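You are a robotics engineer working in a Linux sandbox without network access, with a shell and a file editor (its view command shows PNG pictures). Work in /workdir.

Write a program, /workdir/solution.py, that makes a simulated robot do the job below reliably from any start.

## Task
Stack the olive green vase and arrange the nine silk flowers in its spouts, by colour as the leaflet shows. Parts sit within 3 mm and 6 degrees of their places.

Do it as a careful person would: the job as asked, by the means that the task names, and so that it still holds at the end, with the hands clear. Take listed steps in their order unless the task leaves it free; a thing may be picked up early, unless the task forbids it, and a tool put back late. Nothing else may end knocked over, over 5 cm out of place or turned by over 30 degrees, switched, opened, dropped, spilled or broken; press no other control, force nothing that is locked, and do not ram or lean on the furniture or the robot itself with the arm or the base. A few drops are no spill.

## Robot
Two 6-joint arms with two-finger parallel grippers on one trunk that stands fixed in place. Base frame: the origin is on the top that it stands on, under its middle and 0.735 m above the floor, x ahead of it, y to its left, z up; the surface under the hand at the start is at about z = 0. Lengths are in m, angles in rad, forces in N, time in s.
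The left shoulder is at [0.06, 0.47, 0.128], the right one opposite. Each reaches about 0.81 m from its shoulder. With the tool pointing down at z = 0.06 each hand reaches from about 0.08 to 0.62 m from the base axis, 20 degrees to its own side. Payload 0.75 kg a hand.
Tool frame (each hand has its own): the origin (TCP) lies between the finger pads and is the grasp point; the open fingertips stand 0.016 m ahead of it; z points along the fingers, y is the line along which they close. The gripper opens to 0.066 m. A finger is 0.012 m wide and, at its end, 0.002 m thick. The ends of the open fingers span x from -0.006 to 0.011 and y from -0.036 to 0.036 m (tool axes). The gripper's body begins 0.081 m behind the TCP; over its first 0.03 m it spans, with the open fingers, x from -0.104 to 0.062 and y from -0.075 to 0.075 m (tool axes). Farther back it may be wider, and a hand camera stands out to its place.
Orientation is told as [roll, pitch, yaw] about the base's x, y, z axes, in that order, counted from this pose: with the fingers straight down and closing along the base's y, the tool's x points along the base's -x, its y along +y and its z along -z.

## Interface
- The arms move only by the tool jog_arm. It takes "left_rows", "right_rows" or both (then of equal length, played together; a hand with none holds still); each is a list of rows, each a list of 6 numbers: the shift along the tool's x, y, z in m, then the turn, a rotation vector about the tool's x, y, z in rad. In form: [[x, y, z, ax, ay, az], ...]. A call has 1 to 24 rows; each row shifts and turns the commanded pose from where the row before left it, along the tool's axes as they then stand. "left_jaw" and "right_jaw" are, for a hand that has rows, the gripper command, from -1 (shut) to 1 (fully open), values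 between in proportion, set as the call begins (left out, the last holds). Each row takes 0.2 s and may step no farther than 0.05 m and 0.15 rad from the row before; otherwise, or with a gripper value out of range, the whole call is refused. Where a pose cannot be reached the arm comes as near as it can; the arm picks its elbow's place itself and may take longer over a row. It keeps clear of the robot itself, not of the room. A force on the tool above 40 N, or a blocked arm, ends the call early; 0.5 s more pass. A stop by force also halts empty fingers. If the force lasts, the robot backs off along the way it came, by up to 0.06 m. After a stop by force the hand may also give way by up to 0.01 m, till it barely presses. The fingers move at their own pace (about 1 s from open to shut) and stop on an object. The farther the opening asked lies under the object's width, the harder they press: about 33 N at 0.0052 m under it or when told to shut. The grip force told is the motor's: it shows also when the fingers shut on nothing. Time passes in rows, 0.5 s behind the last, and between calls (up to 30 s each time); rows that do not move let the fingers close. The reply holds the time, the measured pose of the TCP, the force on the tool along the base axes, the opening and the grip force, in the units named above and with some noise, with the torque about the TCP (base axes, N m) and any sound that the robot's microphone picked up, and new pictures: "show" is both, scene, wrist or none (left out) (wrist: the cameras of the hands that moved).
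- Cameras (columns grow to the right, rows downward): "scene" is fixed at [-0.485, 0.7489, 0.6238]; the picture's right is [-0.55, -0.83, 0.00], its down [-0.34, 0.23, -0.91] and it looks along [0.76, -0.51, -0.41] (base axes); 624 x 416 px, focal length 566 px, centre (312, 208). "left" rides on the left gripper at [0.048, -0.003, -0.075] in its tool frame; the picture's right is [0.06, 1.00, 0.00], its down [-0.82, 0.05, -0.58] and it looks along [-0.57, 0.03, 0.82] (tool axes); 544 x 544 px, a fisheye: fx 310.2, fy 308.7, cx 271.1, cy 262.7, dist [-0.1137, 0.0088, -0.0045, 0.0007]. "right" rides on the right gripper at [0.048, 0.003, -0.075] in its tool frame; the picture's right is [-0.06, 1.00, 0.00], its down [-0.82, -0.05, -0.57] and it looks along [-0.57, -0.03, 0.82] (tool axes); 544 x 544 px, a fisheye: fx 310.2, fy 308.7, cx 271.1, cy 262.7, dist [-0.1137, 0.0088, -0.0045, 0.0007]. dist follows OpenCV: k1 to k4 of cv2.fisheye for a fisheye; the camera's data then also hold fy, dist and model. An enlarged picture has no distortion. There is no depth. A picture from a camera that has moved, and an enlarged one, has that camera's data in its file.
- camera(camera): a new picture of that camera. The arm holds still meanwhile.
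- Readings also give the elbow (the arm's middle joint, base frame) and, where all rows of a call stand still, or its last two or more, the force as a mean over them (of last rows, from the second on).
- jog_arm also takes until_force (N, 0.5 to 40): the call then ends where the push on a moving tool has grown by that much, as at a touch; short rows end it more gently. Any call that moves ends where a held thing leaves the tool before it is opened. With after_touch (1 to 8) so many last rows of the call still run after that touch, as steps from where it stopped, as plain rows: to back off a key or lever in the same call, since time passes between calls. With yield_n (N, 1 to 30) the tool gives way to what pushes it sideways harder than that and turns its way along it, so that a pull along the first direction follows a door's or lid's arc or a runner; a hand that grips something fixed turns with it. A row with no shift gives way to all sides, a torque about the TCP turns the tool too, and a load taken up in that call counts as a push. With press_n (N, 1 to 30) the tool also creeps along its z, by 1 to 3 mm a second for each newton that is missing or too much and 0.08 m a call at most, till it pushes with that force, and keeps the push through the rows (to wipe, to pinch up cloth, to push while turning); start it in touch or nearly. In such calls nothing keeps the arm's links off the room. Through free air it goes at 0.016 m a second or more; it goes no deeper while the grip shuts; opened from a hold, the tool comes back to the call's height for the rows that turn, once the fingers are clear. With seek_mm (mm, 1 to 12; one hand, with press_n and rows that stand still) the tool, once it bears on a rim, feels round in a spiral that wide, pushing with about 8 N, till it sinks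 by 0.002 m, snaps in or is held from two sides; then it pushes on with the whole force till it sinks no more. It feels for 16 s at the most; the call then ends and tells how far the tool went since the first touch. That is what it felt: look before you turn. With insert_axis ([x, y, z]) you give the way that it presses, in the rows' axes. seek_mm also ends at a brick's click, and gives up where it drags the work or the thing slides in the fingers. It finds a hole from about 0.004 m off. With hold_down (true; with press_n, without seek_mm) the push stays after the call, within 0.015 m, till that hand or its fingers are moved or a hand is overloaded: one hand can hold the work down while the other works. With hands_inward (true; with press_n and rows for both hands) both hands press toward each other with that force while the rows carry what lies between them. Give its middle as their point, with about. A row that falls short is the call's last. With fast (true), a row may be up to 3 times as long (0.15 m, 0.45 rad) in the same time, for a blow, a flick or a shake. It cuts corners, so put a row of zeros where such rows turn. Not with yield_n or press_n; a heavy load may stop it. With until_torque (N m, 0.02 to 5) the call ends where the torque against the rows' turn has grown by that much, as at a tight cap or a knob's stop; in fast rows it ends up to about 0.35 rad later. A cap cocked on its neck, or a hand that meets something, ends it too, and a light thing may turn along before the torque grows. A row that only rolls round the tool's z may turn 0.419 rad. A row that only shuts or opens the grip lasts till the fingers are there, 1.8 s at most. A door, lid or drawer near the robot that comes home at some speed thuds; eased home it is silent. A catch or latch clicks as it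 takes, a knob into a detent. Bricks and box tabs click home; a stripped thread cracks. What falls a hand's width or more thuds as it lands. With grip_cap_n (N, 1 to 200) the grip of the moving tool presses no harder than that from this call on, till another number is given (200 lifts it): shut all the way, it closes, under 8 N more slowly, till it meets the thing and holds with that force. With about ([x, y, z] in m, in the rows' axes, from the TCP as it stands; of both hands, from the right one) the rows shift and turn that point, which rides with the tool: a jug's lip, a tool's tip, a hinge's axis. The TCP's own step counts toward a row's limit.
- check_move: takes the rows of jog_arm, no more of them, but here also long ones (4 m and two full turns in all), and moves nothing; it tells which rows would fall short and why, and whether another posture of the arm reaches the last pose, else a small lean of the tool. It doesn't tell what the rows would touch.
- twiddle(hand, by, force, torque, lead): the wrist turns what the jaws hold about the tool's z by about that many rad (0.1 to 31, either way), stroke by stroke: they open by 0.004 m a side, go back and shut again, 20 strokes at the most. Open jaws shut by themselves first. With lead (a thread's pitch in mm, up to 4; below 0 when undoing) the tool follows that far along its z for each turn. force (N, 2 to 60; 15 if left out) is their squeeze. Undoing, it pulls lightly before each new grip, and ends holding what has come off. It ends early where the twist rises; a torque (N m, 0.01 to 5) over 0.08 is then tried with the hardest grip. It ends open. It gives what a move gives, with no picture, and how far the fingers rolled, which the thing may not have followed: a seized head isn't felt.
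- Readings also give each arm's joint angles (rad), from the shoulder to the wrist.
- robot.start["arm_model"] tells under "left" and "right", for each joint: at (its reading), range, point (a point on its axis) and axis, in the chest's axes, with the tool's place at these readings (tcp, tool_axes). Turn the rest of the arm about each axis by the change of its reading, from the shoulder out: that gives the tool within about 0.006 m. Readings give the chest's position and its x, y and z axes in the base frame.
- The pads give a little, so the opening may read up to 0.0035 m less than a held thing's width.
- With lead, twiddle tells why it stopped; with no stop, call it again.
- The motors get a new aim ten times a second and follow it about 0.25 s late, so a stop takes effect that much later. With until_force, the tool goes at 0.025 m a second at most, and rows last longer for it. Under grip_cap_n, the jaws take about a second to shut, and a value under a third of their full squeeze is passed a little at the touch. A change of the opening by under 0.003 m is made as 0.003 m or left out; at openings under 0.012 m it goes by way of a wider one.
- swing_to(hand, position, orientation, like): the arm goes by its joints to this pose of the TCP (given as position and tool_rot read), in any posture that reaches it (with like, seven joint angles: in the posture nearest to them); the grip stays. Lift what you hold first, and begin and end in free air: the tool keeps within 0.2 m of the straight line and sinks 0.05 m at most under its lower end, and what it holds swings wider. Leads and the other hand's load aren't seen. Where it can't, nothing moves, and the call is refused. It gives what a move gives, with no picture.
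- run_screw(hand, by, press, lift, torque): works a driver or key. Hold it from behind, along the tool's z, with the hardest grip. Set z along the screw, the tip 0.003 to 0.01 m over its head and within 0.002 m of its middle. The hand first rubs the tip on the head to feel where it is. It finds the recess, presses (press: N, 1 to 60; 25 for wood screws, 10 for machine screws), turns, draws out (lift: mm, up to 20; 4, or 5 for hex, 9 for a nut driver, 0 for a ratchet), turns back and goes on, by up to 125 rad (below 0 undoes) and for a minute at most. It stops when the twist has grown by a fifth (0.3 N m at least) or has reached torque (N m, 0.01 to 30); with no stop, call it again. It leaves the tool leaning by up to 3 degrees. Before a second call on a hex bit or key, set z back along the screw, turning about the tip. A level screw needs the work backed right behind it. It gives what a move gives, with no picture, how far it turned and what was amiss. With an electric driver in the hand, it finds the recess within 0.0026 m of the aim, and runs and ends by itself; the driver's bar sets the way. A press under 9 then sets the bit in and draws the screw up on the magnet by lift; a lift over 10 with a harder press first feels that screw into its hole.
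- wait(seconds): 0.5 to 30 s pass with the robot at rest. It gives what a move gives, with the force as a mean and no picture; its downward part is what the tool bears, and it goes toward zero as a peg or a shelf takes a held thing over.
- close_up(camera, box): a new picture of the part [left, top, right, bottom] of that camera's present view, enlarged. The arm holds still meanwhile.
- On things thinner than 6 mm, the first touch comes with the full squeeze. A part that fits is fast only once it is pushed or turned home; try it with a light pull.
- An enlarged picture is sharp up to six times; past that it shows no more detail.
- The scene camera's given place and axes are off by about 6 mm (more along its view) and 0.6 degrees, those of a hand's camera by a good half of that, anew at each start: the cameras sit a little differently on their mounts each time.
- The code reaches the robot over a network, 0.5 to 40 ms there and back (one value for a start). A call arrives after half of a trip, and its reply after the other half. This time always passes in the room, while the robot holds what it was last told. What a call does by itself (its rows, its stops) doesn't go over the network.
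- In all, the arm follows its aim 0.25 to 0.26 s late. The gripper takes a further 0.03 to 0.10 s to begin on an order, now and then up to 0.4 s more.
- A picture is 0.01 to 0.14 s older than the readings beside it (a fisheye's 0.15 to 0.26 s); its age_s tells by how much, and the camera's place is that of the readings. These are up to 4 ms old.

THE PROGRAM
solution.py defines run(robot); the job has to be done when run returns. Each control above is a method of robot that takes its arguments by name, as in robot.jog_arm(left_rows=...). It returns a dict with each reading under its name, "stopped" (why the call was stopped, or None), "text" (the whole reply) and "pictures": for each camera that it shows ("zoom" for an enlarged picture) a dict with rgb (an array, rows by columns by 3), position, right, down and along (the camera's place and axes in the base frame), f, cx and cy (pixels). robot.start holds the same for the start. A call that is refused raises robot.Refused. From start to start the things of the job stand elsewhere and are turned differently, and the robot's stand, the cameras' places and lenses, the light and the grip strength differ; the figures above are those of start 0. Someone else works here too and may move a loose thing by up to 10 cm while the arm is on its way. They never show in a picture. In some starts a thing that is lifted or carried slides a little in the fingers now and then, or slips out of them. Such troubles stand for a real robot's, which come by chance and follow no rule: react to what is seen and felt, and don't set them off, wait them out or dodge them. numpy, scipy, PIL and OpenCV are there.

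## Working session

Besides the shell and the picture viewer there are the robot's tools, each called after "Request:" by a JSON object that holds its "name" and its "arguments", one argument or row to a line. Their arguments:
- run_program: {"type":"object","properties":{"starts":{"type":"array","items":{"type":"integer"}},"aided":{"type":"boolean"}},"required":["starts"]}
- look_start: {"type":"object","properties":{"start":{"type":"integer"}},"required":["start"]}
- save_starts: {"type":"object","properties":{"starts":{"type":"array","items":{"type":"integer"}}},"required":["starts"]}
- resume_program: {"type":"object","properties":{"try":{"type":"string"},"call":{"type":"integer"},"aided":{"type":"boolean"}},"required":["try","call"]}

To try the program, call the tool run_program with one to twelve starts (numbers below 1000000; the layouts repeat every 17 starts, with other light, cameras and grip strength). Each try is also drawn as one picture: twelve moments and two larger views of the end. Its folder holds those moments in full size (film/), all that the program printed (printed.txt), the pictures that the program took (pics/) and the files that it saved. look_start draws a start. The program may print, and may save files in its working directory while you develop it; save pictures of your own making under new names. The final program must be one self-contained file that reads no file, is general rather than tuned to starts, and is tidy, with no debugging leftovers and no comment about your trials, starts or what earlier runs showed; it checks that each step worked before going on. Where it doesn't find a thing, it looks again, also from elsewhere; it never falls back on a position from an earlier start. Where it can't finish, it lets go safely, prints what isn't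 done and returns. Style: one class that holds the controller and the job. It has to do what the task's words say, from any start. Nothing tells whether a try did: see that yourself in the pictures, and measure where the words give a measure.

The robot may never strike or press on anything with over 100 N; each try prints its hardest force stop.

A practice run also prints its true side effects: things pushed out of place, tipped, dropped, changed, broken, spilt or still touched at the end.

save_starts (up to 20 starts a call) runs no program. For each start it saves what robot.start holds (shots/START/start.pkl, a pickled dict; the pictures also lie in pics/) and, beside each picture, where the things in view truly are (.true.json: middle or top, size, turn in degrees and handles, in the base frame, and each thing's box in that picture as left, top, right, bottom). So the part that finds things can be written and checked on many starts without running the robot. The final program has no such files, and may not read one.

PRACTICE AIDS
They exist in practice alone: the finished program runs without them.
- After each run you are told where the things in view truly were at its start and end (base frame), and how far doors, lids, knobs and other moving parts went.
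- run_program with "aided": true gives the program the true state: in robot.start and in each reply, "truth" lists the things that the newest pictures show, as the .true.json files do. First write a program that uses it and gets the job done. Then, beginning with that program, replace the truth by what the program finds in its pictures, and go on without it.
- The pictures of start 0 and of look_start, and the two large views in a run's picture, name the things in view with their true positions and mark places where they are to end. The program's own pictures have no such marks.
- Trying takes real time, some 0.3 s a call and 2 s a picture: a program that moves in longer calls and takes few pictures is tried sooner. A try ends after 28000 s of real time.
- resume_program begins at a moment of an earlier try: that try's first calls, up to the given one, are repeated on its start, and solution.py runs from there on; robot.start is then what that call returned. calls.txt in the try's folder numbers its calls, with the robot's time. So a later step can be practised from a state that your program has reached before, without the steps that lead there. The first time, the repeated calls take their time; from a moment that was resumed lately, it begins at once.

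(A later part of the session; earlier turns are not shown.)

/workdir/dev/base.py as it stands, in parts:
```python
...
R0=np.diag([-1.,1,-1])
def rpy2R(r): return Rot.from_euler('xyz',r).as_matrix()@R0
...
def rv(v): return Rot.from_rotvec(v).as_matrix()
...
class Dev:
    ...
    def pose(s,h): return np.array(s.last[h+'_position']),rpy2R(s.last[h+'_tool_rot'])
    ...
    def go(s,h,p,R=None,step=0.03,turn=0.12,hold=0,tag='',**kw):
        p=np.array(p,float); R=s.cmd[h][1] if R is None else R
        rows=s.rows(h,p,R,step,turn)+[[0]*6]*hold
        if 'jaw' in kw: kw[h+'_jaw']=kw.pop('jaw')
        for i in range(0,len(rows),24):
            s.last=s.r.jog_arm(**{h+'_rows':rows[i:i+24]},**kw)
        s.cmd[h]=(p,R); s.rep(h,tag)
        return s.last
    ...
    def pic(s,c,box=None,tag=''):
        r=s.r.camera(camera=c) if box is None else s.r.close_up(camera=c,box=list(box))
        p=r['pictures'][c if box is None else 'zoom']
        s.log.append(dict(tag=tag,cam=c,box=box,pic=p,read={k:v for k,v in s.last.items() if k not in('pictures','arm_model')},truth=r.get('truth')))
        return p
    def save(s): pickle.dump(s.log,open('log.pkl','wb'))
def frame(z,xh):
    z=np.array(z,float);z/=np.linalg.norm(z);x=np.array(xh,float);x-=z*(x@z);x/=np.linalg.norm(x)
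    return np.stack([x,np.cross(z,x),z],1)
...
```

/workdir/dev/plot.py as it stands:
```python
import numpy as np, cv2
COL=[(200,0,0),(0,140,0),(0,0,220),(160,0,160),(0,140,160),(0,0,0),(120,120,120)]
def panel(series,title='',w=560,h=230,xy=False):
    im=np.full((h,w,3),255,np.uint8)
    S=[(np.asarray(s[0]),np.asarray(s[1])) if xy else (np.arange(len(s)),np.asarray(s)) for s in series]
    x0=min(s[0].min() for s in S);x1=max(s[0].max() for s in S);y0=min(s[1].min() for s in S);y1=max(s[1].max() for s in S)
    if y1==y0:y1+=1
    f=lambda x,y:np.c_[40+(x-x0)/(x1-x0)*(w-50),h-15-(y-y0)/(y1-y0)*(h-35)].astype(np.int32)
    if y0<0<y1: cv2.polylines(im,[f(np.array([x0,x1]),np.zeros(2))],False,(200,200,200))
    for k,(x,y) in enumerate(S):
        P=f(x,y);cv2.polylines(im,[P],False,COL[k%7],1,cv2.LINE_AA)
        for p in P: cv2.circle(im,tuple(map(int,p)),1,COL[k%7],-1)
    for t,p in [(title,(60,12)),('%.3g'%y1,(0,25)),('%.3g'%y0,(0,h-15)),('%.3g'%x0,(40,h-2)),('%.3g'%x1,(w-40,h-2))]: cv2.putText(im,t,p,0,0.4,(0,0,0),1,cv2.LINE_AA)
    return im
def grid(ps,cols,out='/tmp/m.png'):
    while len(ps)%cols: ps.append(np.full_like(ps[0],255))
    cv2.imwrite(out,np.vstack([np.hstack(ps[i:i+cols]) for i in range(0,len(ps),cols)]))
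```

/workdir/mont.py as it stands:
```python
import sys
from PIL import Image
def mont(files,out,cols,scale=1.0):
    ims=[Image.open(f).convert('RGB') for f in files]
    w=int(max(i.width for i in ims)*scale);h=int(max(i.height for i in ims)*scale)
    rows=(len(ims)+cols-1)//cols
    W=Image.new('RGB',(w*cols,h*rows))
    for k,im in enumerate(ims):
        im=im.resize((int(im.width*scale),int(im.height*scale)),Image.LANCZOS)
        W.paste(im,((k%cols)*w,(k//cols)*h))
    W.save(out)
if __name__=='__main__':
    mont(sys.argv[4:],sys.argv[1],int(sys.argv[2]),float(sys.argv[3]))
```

View /tmp/m.png

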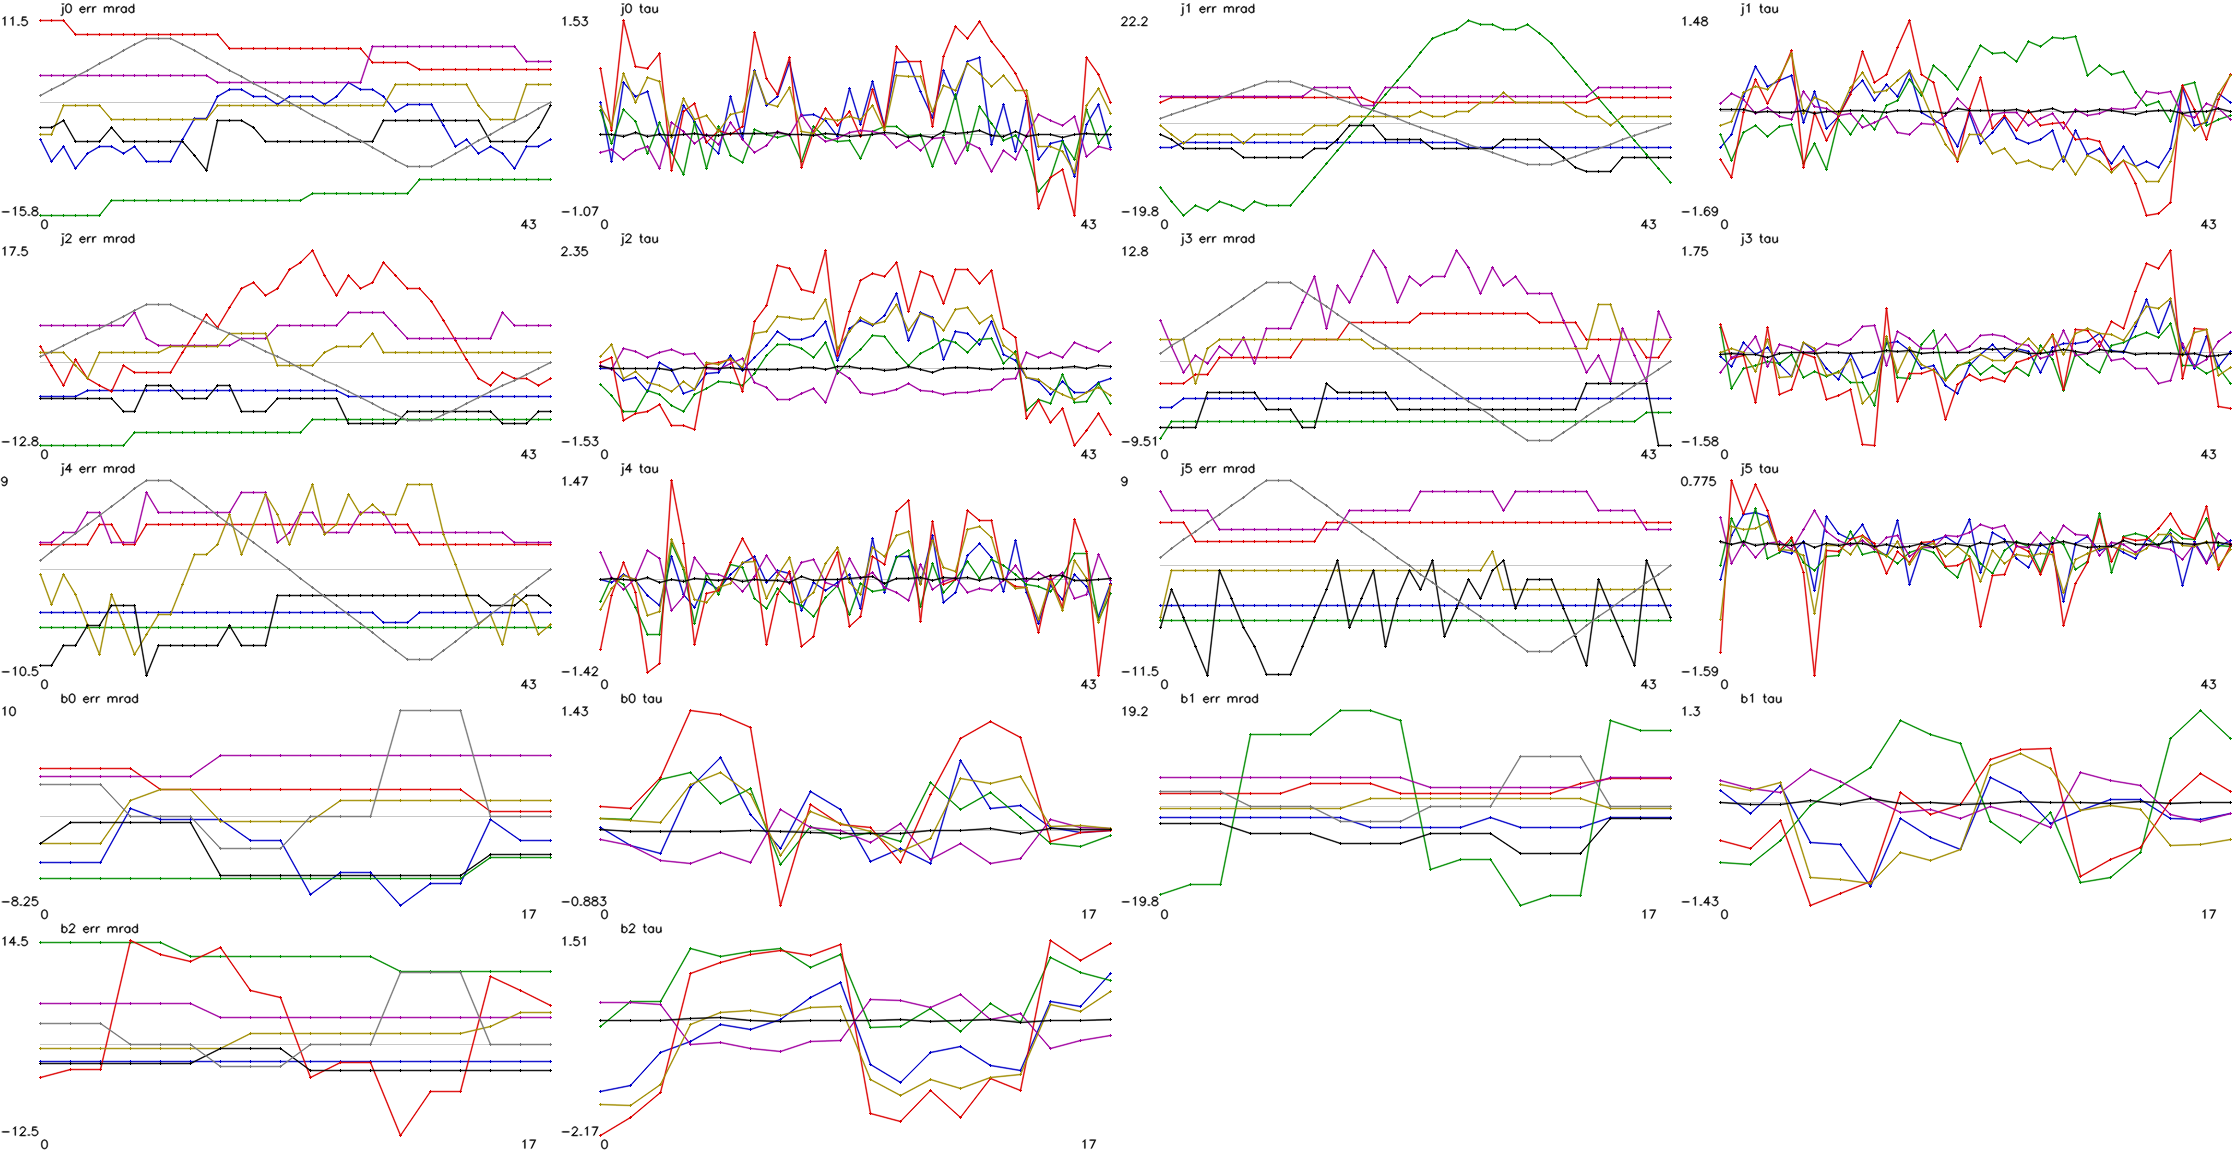

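```bash
cd /workdir
cat >> dev/base.py <<'EOF'
def project(p,X):
    X=np.atleast_2d(X)-p['position']; c=np.c_[X@p['right'],X@p['down'],X@p['along']]
    if p.get('model')=='fisheye':
        r=np.hypot(c[:,0],c[:,1])+1e-12; th=np.arctan2(r,c[:,2]); k=p['dist']
        s=th*(1+k[0]*th**2+k[1]*th**4+k[2]*th**6+k[3]*th**8)/r
    else: s=1/c[:,2]
    return np.c_[p['cx']+p['f']*c[:,0]*s,p['cy']+p.get('fy',p['f'])*c[:,1]*s]
def view_pose(T,az,el,dist,up=0.3):
    a,e=np.radians([az,el]); ray=np.array([np.cos(a)*np.cos(e),np.sin(a)*np.cos(e),-np.sin(e)])
    R=frame(ray,[0,0,-1])@rv([0,0.61-up,0])
    return np.array(T)-ray*dist-R@[0.048,0,-0.075],R
EOF
cat > dev/e3.py <<'EOF'
def run(robot):
    d=Dev(robot); d.rep=lambda *a: None
    cam0={h:(rpy2R(robot.start[h+'_tool_rot']),np.array(robot.start[h+'_position']),robot.start['pictures'][h]) for h in('left','right')}
    def campic(h):
        R1,p1,P=cam0[h]; p,R=d.pose(h); M=R@R1.T
        return dict(P,position=p+M@(P['position']-p1),right=M@P['right'],down=M@P['down'],along=M@P['along'])
    def look(h,T,az,el,dist,size,tag,full=False,up=0.3):
        p,R=view_pose(T,az,el,dist,up)
        if p[2]<0.15: print('low',tag,p); return
        d.go(h,p,R,hold=1)
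        e=np.linalg.norm(d.pose(h)[0]-p)
        print(tag,az,el,np.round(p,3),round(e,3),d.last['stopped'])
        u=project(campic(h),T)[0]; w=310*size/dist/2+25
        if full: d.pic(h,tag=tag)
        d.pic(h,[int(np.clip(v,0,544)) for v in(u[0]-w,u[1]-w,u[0]+w,u[1]+w)],tag=tag)
    V=[0.252,-0.028,0.06];Ti=[0.186,0.137,0.06];N=[0.254,-0.206,0.045]
    d.go('left',[0.2,0.36,0.3],R0)
    for az,el,dist in [(90,75,.22),(60,55,.24),(30,60,.22),(60,40,.25),(100,40,.25),(130,45,.24),(150,60,.24),(100,55,.22),(0,70,.25),(-40,75,.25)]:
        look('right',V,az,el,dist,0.17,'vase',True)
    for az,el,dist in [(0,75,.23),(40,60,.24),(90,55,.25),(130,55,.25)]:
        look('right',N,az,el,dist,0.08,'neck')
    for az,el,dist in [(0,75,.22),(60,50,.22),(100,40,.25)]:
        look('right',[0.362,-0.229,0.07],az,el,dist,0.12,'flower')
    d.go('right',[0.2,-0.36,0.3],R0)
    for az,el,dist in [(-90,75,.22),(-60,55,.24),(-30,60,.22),(-60,42,.25),(-100,42,.25),(-130,45,.24),(0,70,.25)]:
        look('left',Ti,az,el,dist,0.11,'tier')
    for az,el,dist in [(-90,55,.24),(-60,55,.24),(-30,60,.22),(-60,40,.25),(-100,40,.25),(-130,45,.24)]:
        look('left',V,az,el,dist,0.17,'vase')
    d.go('left',[0.2,0.36,0.3],R0)
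    S=robot.start['pictures']['scene']
    for T,tag in [(V,'vase'),(Ti,'tier'),(N,'neck'),([0.158,0.269,0.067],'flower'),([0.292,-0.336,0.067],'flower')]:
        u=project(S,T)[0];w=60
        d.pic('scene',[int(u[0]-w),int(u[1]-w*2/3),int(u[0]+w),int(u[1]+w*2/3)],tag=tag)
    d.save()
EOF
cat dev/base.py dev/e3.py > solution.py
```

```text
(no output)
```

Request:
{"name": "run_program", "arguments": {
  "starts": [1,2]
}}

```text
start 1: the program ran to its end; ended at 82 s after 78 calls; force stops 0; side effects: none; picture: runs/006_start1/film.png
truly, at the start (base frame, m): vase tier middle [0.186, 0.137, 0.057], turned -78.0 degrees; vase neck middle [0.254, -0.206, 0.047], turned -78.0 degrees; silk marigold middle [0.344, 0.309, 0.067], turned -78.0 degrees; silk marigold middle [0.362, -0.229, 0.067], turned -78.0 degrees; silk marigold middle [0.292, -0.336, 0.067], turned -78.0 degrees; silk marigold middle [0.281, 0.198, 0.067], turned -78.0 degrees; silk daisy middle [0.458, -0.301, 0.067], turned -78.0 degrees; silk daisy middle [0.158, 0.269, 0.067], turned -78.0 degrees; silk daisy middle [0.251, 0.289, 0.067], turned -78.0 degrees; silk daisy middle [0.458, -0.205, 0.067], turned -78.0 degrees; silk marigold middle [0.373, 0.218, 0.067], turned -78.0 degrees; spouted vase middle [0.252, -0.028, 0.059], turned -78.0 degrees; flower kit board middle [0.335, -0.01, 0.02], turned -78.0 degrees; leaflet middle [0.589, 0.444, 0.133], turned -87.0 degrees
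truly, at the end (base frame, m): vase tier middle [0.186, 0.137, 0.057], turned -78.0 degrees; vase neck middle [0.254, -0.206, 0.047], turned -78.0 degrees; silk marigold middle [0.344, 0.309, 0.067], turned -78.0 degrees; silk marigold middle [0.362, -0.229, 0.067], turned -78.0 degrees; silk marigold middle [0.292, -0.336, 0.067], turned -78.0 degrees; silk marigold middle [0.281, 0.198, 0.067], turned -78.0 degrees; silk daisy middle [0.458, -0.301, 0.067], turned -78.0 degrees; silk daisy middle [0.158, 0.269, 0.067], turned -78.0 degrees; silk daisy middle [0.251, 0.289, 0.067], turned -78.0 degrees; silk daisy middle [0.458, -0.205, 0.067], turned -78.0 degrees; silk marigold middle [0.373, 0.218, 0.067], turned -78.0 degrees; colour fan deck middle [0.25, -0.625, 0.009], turned -4.0 degrees; spouted vase middle [0.252, -0.028, 0.059], turned -78.0 degrees; leaflet middle [0.589, 0.444, 0.133], turned -87.0 degrees
vase 90 75 [ 0.252 -0.041  0.195] 0.011 None
vase 60 55 [ 0.217 -0.088  0.199] 0.006 None
vase 30 60 [ 0.211 -0.052  0.187] 0.004 None
vase 60 40 [ 0.197 -0.124  0.183] 0.004 None
vase 100 40 [ 0.271 -0.137  0.183] 0.004 None
vase 130 45 [ 0.312 -0.099  0.185] 0.005 None
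vase 150 60 [ 0.302 -0.057  0.205] 0.005 None
vase 100 55 [ 0.262 -0.085  0.183] 0.007 None
vase 0 70 [ 0.217 -0.028  0.222] 0.004 None
vase -40 75 [ 0.236 -0.015  0.224] 0.004 None
neck 0 75 [ 0.239 -0.206  0.19 ] 0.004 None
neck 40 60 [ 0.21  -0.243  0.19 ] 0.001 None
neck 90 55 [ 0.254 -0.281  0.192] 0.002 None
neck 130 55 [ 0.302 -0.264  0.192] 0.004 None
flower 0 75 [ 0.349 -0.229  0.205] 0.004 None
flower 60 50 [ 0.328 -0.288  0.187] 0.003 None
flower 100 40 [ 0.381 -0.338  0.193] 0.002 None
tier -90 75 [0.186 0.15  0.195] 0.005 None
tier -60 55 [0.151 0.197 0.199] 0.002 None
tier -30 60 [0.145 0.161 0.187] 0.003 None
tier -60 42 [0.133 0.229 0.187] 0.001 None
tier -100 42 [0.205 0.242 0.187] 0.004 None
tier -130 45 [0.246 0.208 0.185] 0.004 None
tier 0 70 [0.151 0.137 0.222] 0.003 None
vase -90 55 [0.252 0.042 0.199] 0.004 None
vase -60 55 [0.217 0.032 0.199] 0.009 None
vase -30 60 [ 0.211 -0.004  0.187] 0.004 None
vase -60 40 [0.197 0.068 0.183] 0.006 None
vase -100 40 [0.271 0.081 0.183] 0.003 None
vase -130 45 [0.312 0.043 0.185] 0.004 None

start 2: the program ran to its end; ended at 81 s after 78 calls; force stops 0; side effects: none; picture: runs/006_start2/film.png
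truly, at the start (base frame, m): vase tier middle [0.186, 0.137, 0.057], turned -78.0 degrees; vase neck middle [0.254, -0.206, 0.047], turned -78.0 degrees; silk marigold middle [0.344, 0.309, 0.067], turned -78.0 degrees; silk marigold middle [0.362, -0.229, 0.067], turned -78.0 degrees; silk marigold middle [0.292, -0.336, 0.067], turned -78.0 degrees; silk marigold middle [0.281, 0.198, 0.067], turned -78.0 degrees; silk daisy middle [0.458, -0.301, 0.067], turned -78.0 degrees; silk daisy middle [0.158, 0.269, 0.067], turned -78.0 degrees; silk daisy middle [0.251, 0.289, 0.067], turned -78.0 degrees; silk daisy middle [0.458, -0.205, 0.067], turned -78.0 degrees; silk marigold middle [0.373, 0.218, 0.067], turned -78.0 degrees; spouted vase middle [0.252, -0.028, 0.059], turned -78.0 degrees; flower kit board middle [0.335, -0.01, 0.02], turned -78.0 degrees
truly, at the end (base frame, m): vase tier middle [0.186, 0.137, 0.057], turned -78.0 degrees; vase neck middle [0.254, -0.206, 0.047], turned -78.0 degrees; silk marigold middle [0.344, 0.309, 0.067], turned -78.0 degrees; silk marigold middle [0.362, -0.229, 0.067], turned -78.0 degrees; silk marigold middle [0.292, -0.336, 0.067], turned -78.0 degrees; silk marigold middle [0.281, 0.198, 0.067], turned -78.0 degrees; silk daisy middle [0.458, -0.301, 0.067], turned -78.0 degrees; silk daisy middle [0.158, 0.269, 0.067], turned -78.0 degrees; silk daisy middle [0.251, 0.289, 0.067], turned -78.0 degrees; silk daisy middle [0.458, -0.205, 0.067], turned -78.0 degrees; silk marigold middle [0.373, 0.218, 0.067], turned -78.0 degrees; colour fan deck middle [0.25, -0.625, 0.009], turned -4.0 degrees; spouted vase middle [0.252, -0.028, 0.059], turned -78.0 degrees
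vase 90 75 [ 0.252 -0.041  0.195] 0.009 None
vase 60 55 [ 0.217 -0.088  0.199] 0.005 None
vase 30 60 [ 0.211 -0.052  0.187] 0.005 None
vase 60 40 [ 0.197 -0.124  0.183] 0.002 None
vase 100 40 [ 0.271 -0.137  0.183] 0.004 None
vase 130 45 [ 0.312 -0.099  0.185] 0.004 None
vase 150 60 [ 0.302 -0.057  0.205] 0.005 None
vase 100 55 [ 0.262 -0.085  0.183] 0.006 None
vase 0 70 [ 0.217 -0.028  0.222] 0.004 None
vase -40 75 [ 0.236 -0.015  0.224] 0.005 None
neck 0 75 [ 0.239 -0.206  0.19 ] 0.002 None
neck 40 60 [ 0.21  -0.243  0.19 ] 0.001 None
neck 90 55 [ 0.254 -0.281  0.192] 0.004 None
neck 130 55 [ 0.302 -0.264  0.192] 0.003 None
flower 0 75 [ 0.349 -0.229  0.205] 0.004 None
flower 60 50 [ 0.328 -0.288  0.187] 0.002 None
flower 100 40 [ 0.381 -0.338  0.193] 0.003 None
tier -90 75 [0.186 0.15  0.195] 0.004 None
tier -60 55 [0.151 0.197 0.199] 0.002 None
tier -30 60 [0.145 0.161 0.187] 0.003 None
tier -60 42 [0.133 0.229 0.187] 0.001 None
tier -100 42 [0.205 0.242 0.187] 0.004 None
tier -130 45 [0.246 0.208 0.185] 0.003 None
tier 0 70 [0.151 0.137 0.222] 0.004 None
vase -90 55 [0.252 0.042 0.199] 0.005 None
vase -60 55 [0.217 0.032 0.199] 0.008 None
vase -30 60 [ 0.211 -0.004  0.187] 0.003 None
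vase -60 40 [0.197 0.068 0.183] 0.008 None
vase -100 40 [0.271 0.081 0.183] 0.003 None
vase -130 45 [0.312 0.043 0.185] 0.003 None
```

```bash
cd /workdir; ls runs; ls -l --time-style=full-iso runs/00[67]*/log.pkl; grep -v None runs/006*/printed.txt; python3 - <<'EOF'
import pickle,glob,numpy as np,cv2
L=pickle.load(open(glob.glob('runs/006*/log.pkl')[0],'rb'))
for l in L[:2]: print(l['box'],{k:v for k,v in l['pic'].items() if k!='rgb'})
idx=[1,7,20,22,24,26,27,28,31]
ims=[L[i]['pic']['rgb'][::-1,::-1,::-1] for i in idx]
cv2.imwrite('/tmp/m.png',np.vstack([np.hstack(ims[i:i+3]) for i in (0,3,6)]))
EOF
```

```text
002_start1
003_start1
004_start1
005_start1
006_start1
006_start2
-rw-r--r-- 1 agent agent 39484037 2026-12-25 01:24:11.957871444 +0000 runs/006_start1/log.pkl
-rw-r--r-- 1 agent agent 39484023 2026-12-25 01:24:12.345871461 +0000 runs/006_start2/log.pkl
None {'position': array([ 0.2497, -0.0828,  0.2647]), 'right': array([-0.9979,  0.0648,  0.0019]), 'down': array([0.0565, 0.8551, 0.5154]), 'along': array([ 0.0318,  0.5143, -0.857 ]), 'f': 310.2, 'cx': 271.1, 'cy': 262.7, 'fy': 308.7, 'dist': array([-0.1137,  0.0088, -0.0045,  0.0007]), 'model': 'fisheye', 'age_s': 0.232}
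[128, 32, 417, 322] {'position': array([ 0.2497, -0.0828,  0.2647]), 'right': array([-0.9979,  0.0648,  0.0019]), 'down': array([0.0565, 0.8551, 0.5154]), 'along': array([ 0.0318,  0.5143, -0.857 ]), 'f': 341.6, 'cx': 267.8, 'cy': 453.7, 'age_s': 0.252}
```

View /tmp/m.png

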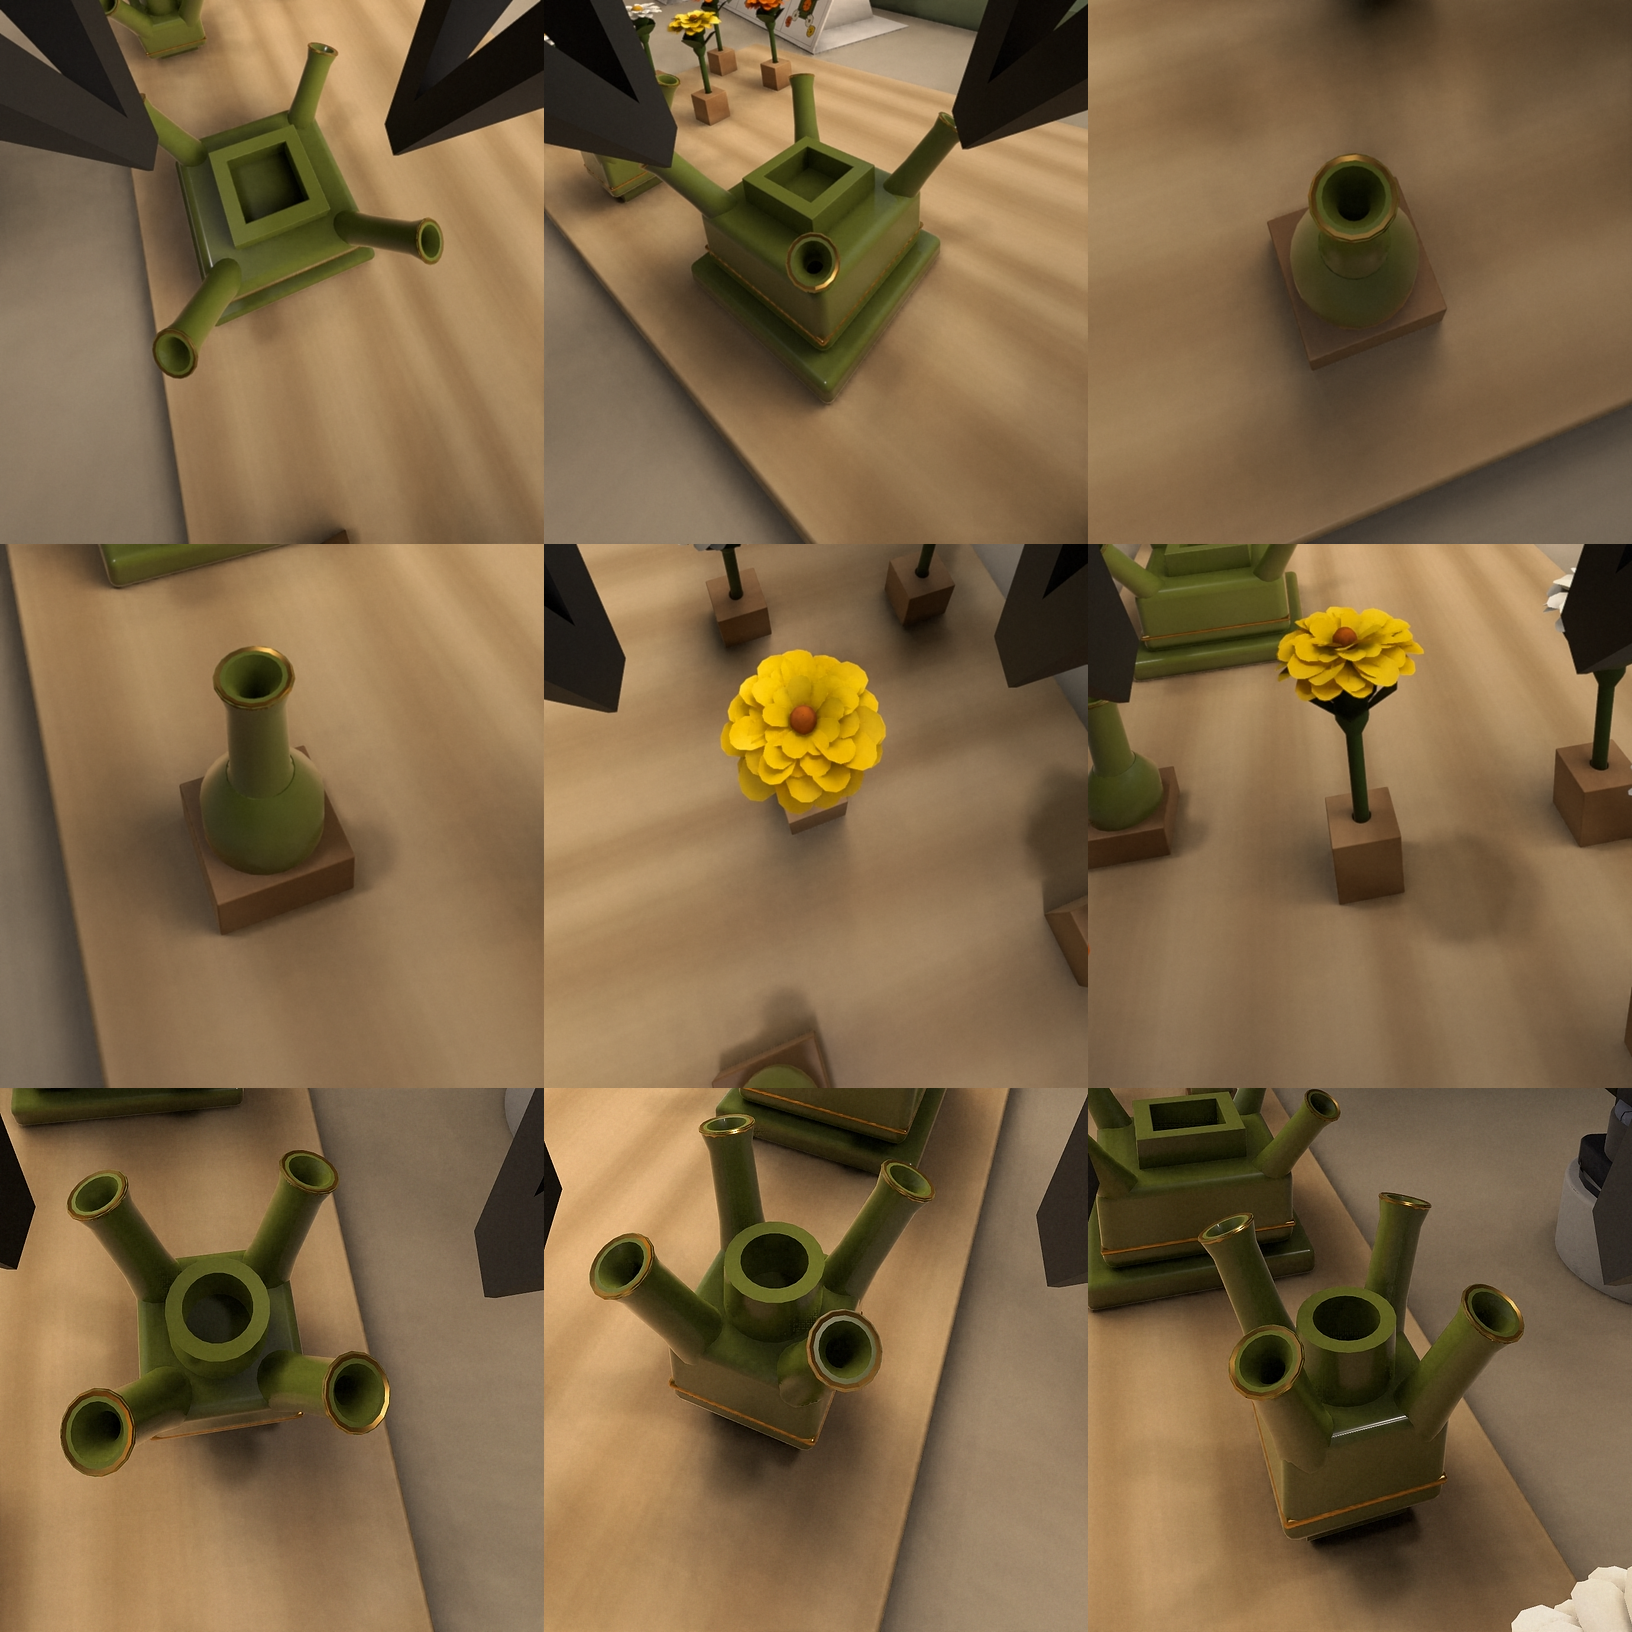

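```bash
cd /workdir; python3 - <<'EOF'
import pickle,glob,numpy as np,cv2,sys
sys.path.insert(0,'dev'); from base import *
L=pickle.load(open('runs/006_start1/log.pkl','rb'))[-5:]
L2=pickle.load(open('runs/006_start2/log.pkl','rb'))[-5:]
out=[]
# rectify onto the vertical plane through the thing, 5 px per mm
for l,T,w in [(L[1],[0.186,0.137],50),(L[2],[0.254,-0.206],30),(L[3],[0.158,0.269],30),(L2[4],[0.292,-0.336],30)]:
    p=l['pic'];v=np.r_[T,0]-p['position'];u=np.array([v[1],-v[0],0]);u/=np.linalg.norm(u)
    print(p['f'],np.degrees(np.arctan2(-v[2],np.hypot(*v[:2]))))
    s=6
    xs,zs=np.meshgrid(np.arange(-w*s,w*s)/s/1e3,(145*s-np.arange(155*s))/s/1e3)
    X=np.r_[T,0]+xs[...,None]*u+zs[...,None]*np.array([0,0,1])
    U=project(p,X.reshape(-1,3)).reshape(*xs.shape,2).astype(np.float32)
    im=cv2.remap(p['rgb'][...,::-1],U[...,0],U[...,1],cv2.INTER_CUBIC)
    im=(255*(im/255.)**0.6).astype(np.uint8)
    for z in range(0,150,10): cv2.line(im,(0,(145-z)*s),(25,(145-z)*s),(255,255,255));cv2.putText(im,str(z),(26,(145-z)*s+4),0,0.4,(255,255,255))
    out.append(im)
cv2.imwrite('/tmp/m.png',np.hstack(out))
EOF
```

```text
2971.7 24.004209620730872
2971.7 18.73403300579985
2971.7 26.609724143283323
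2971.7 35.27187989829891
```

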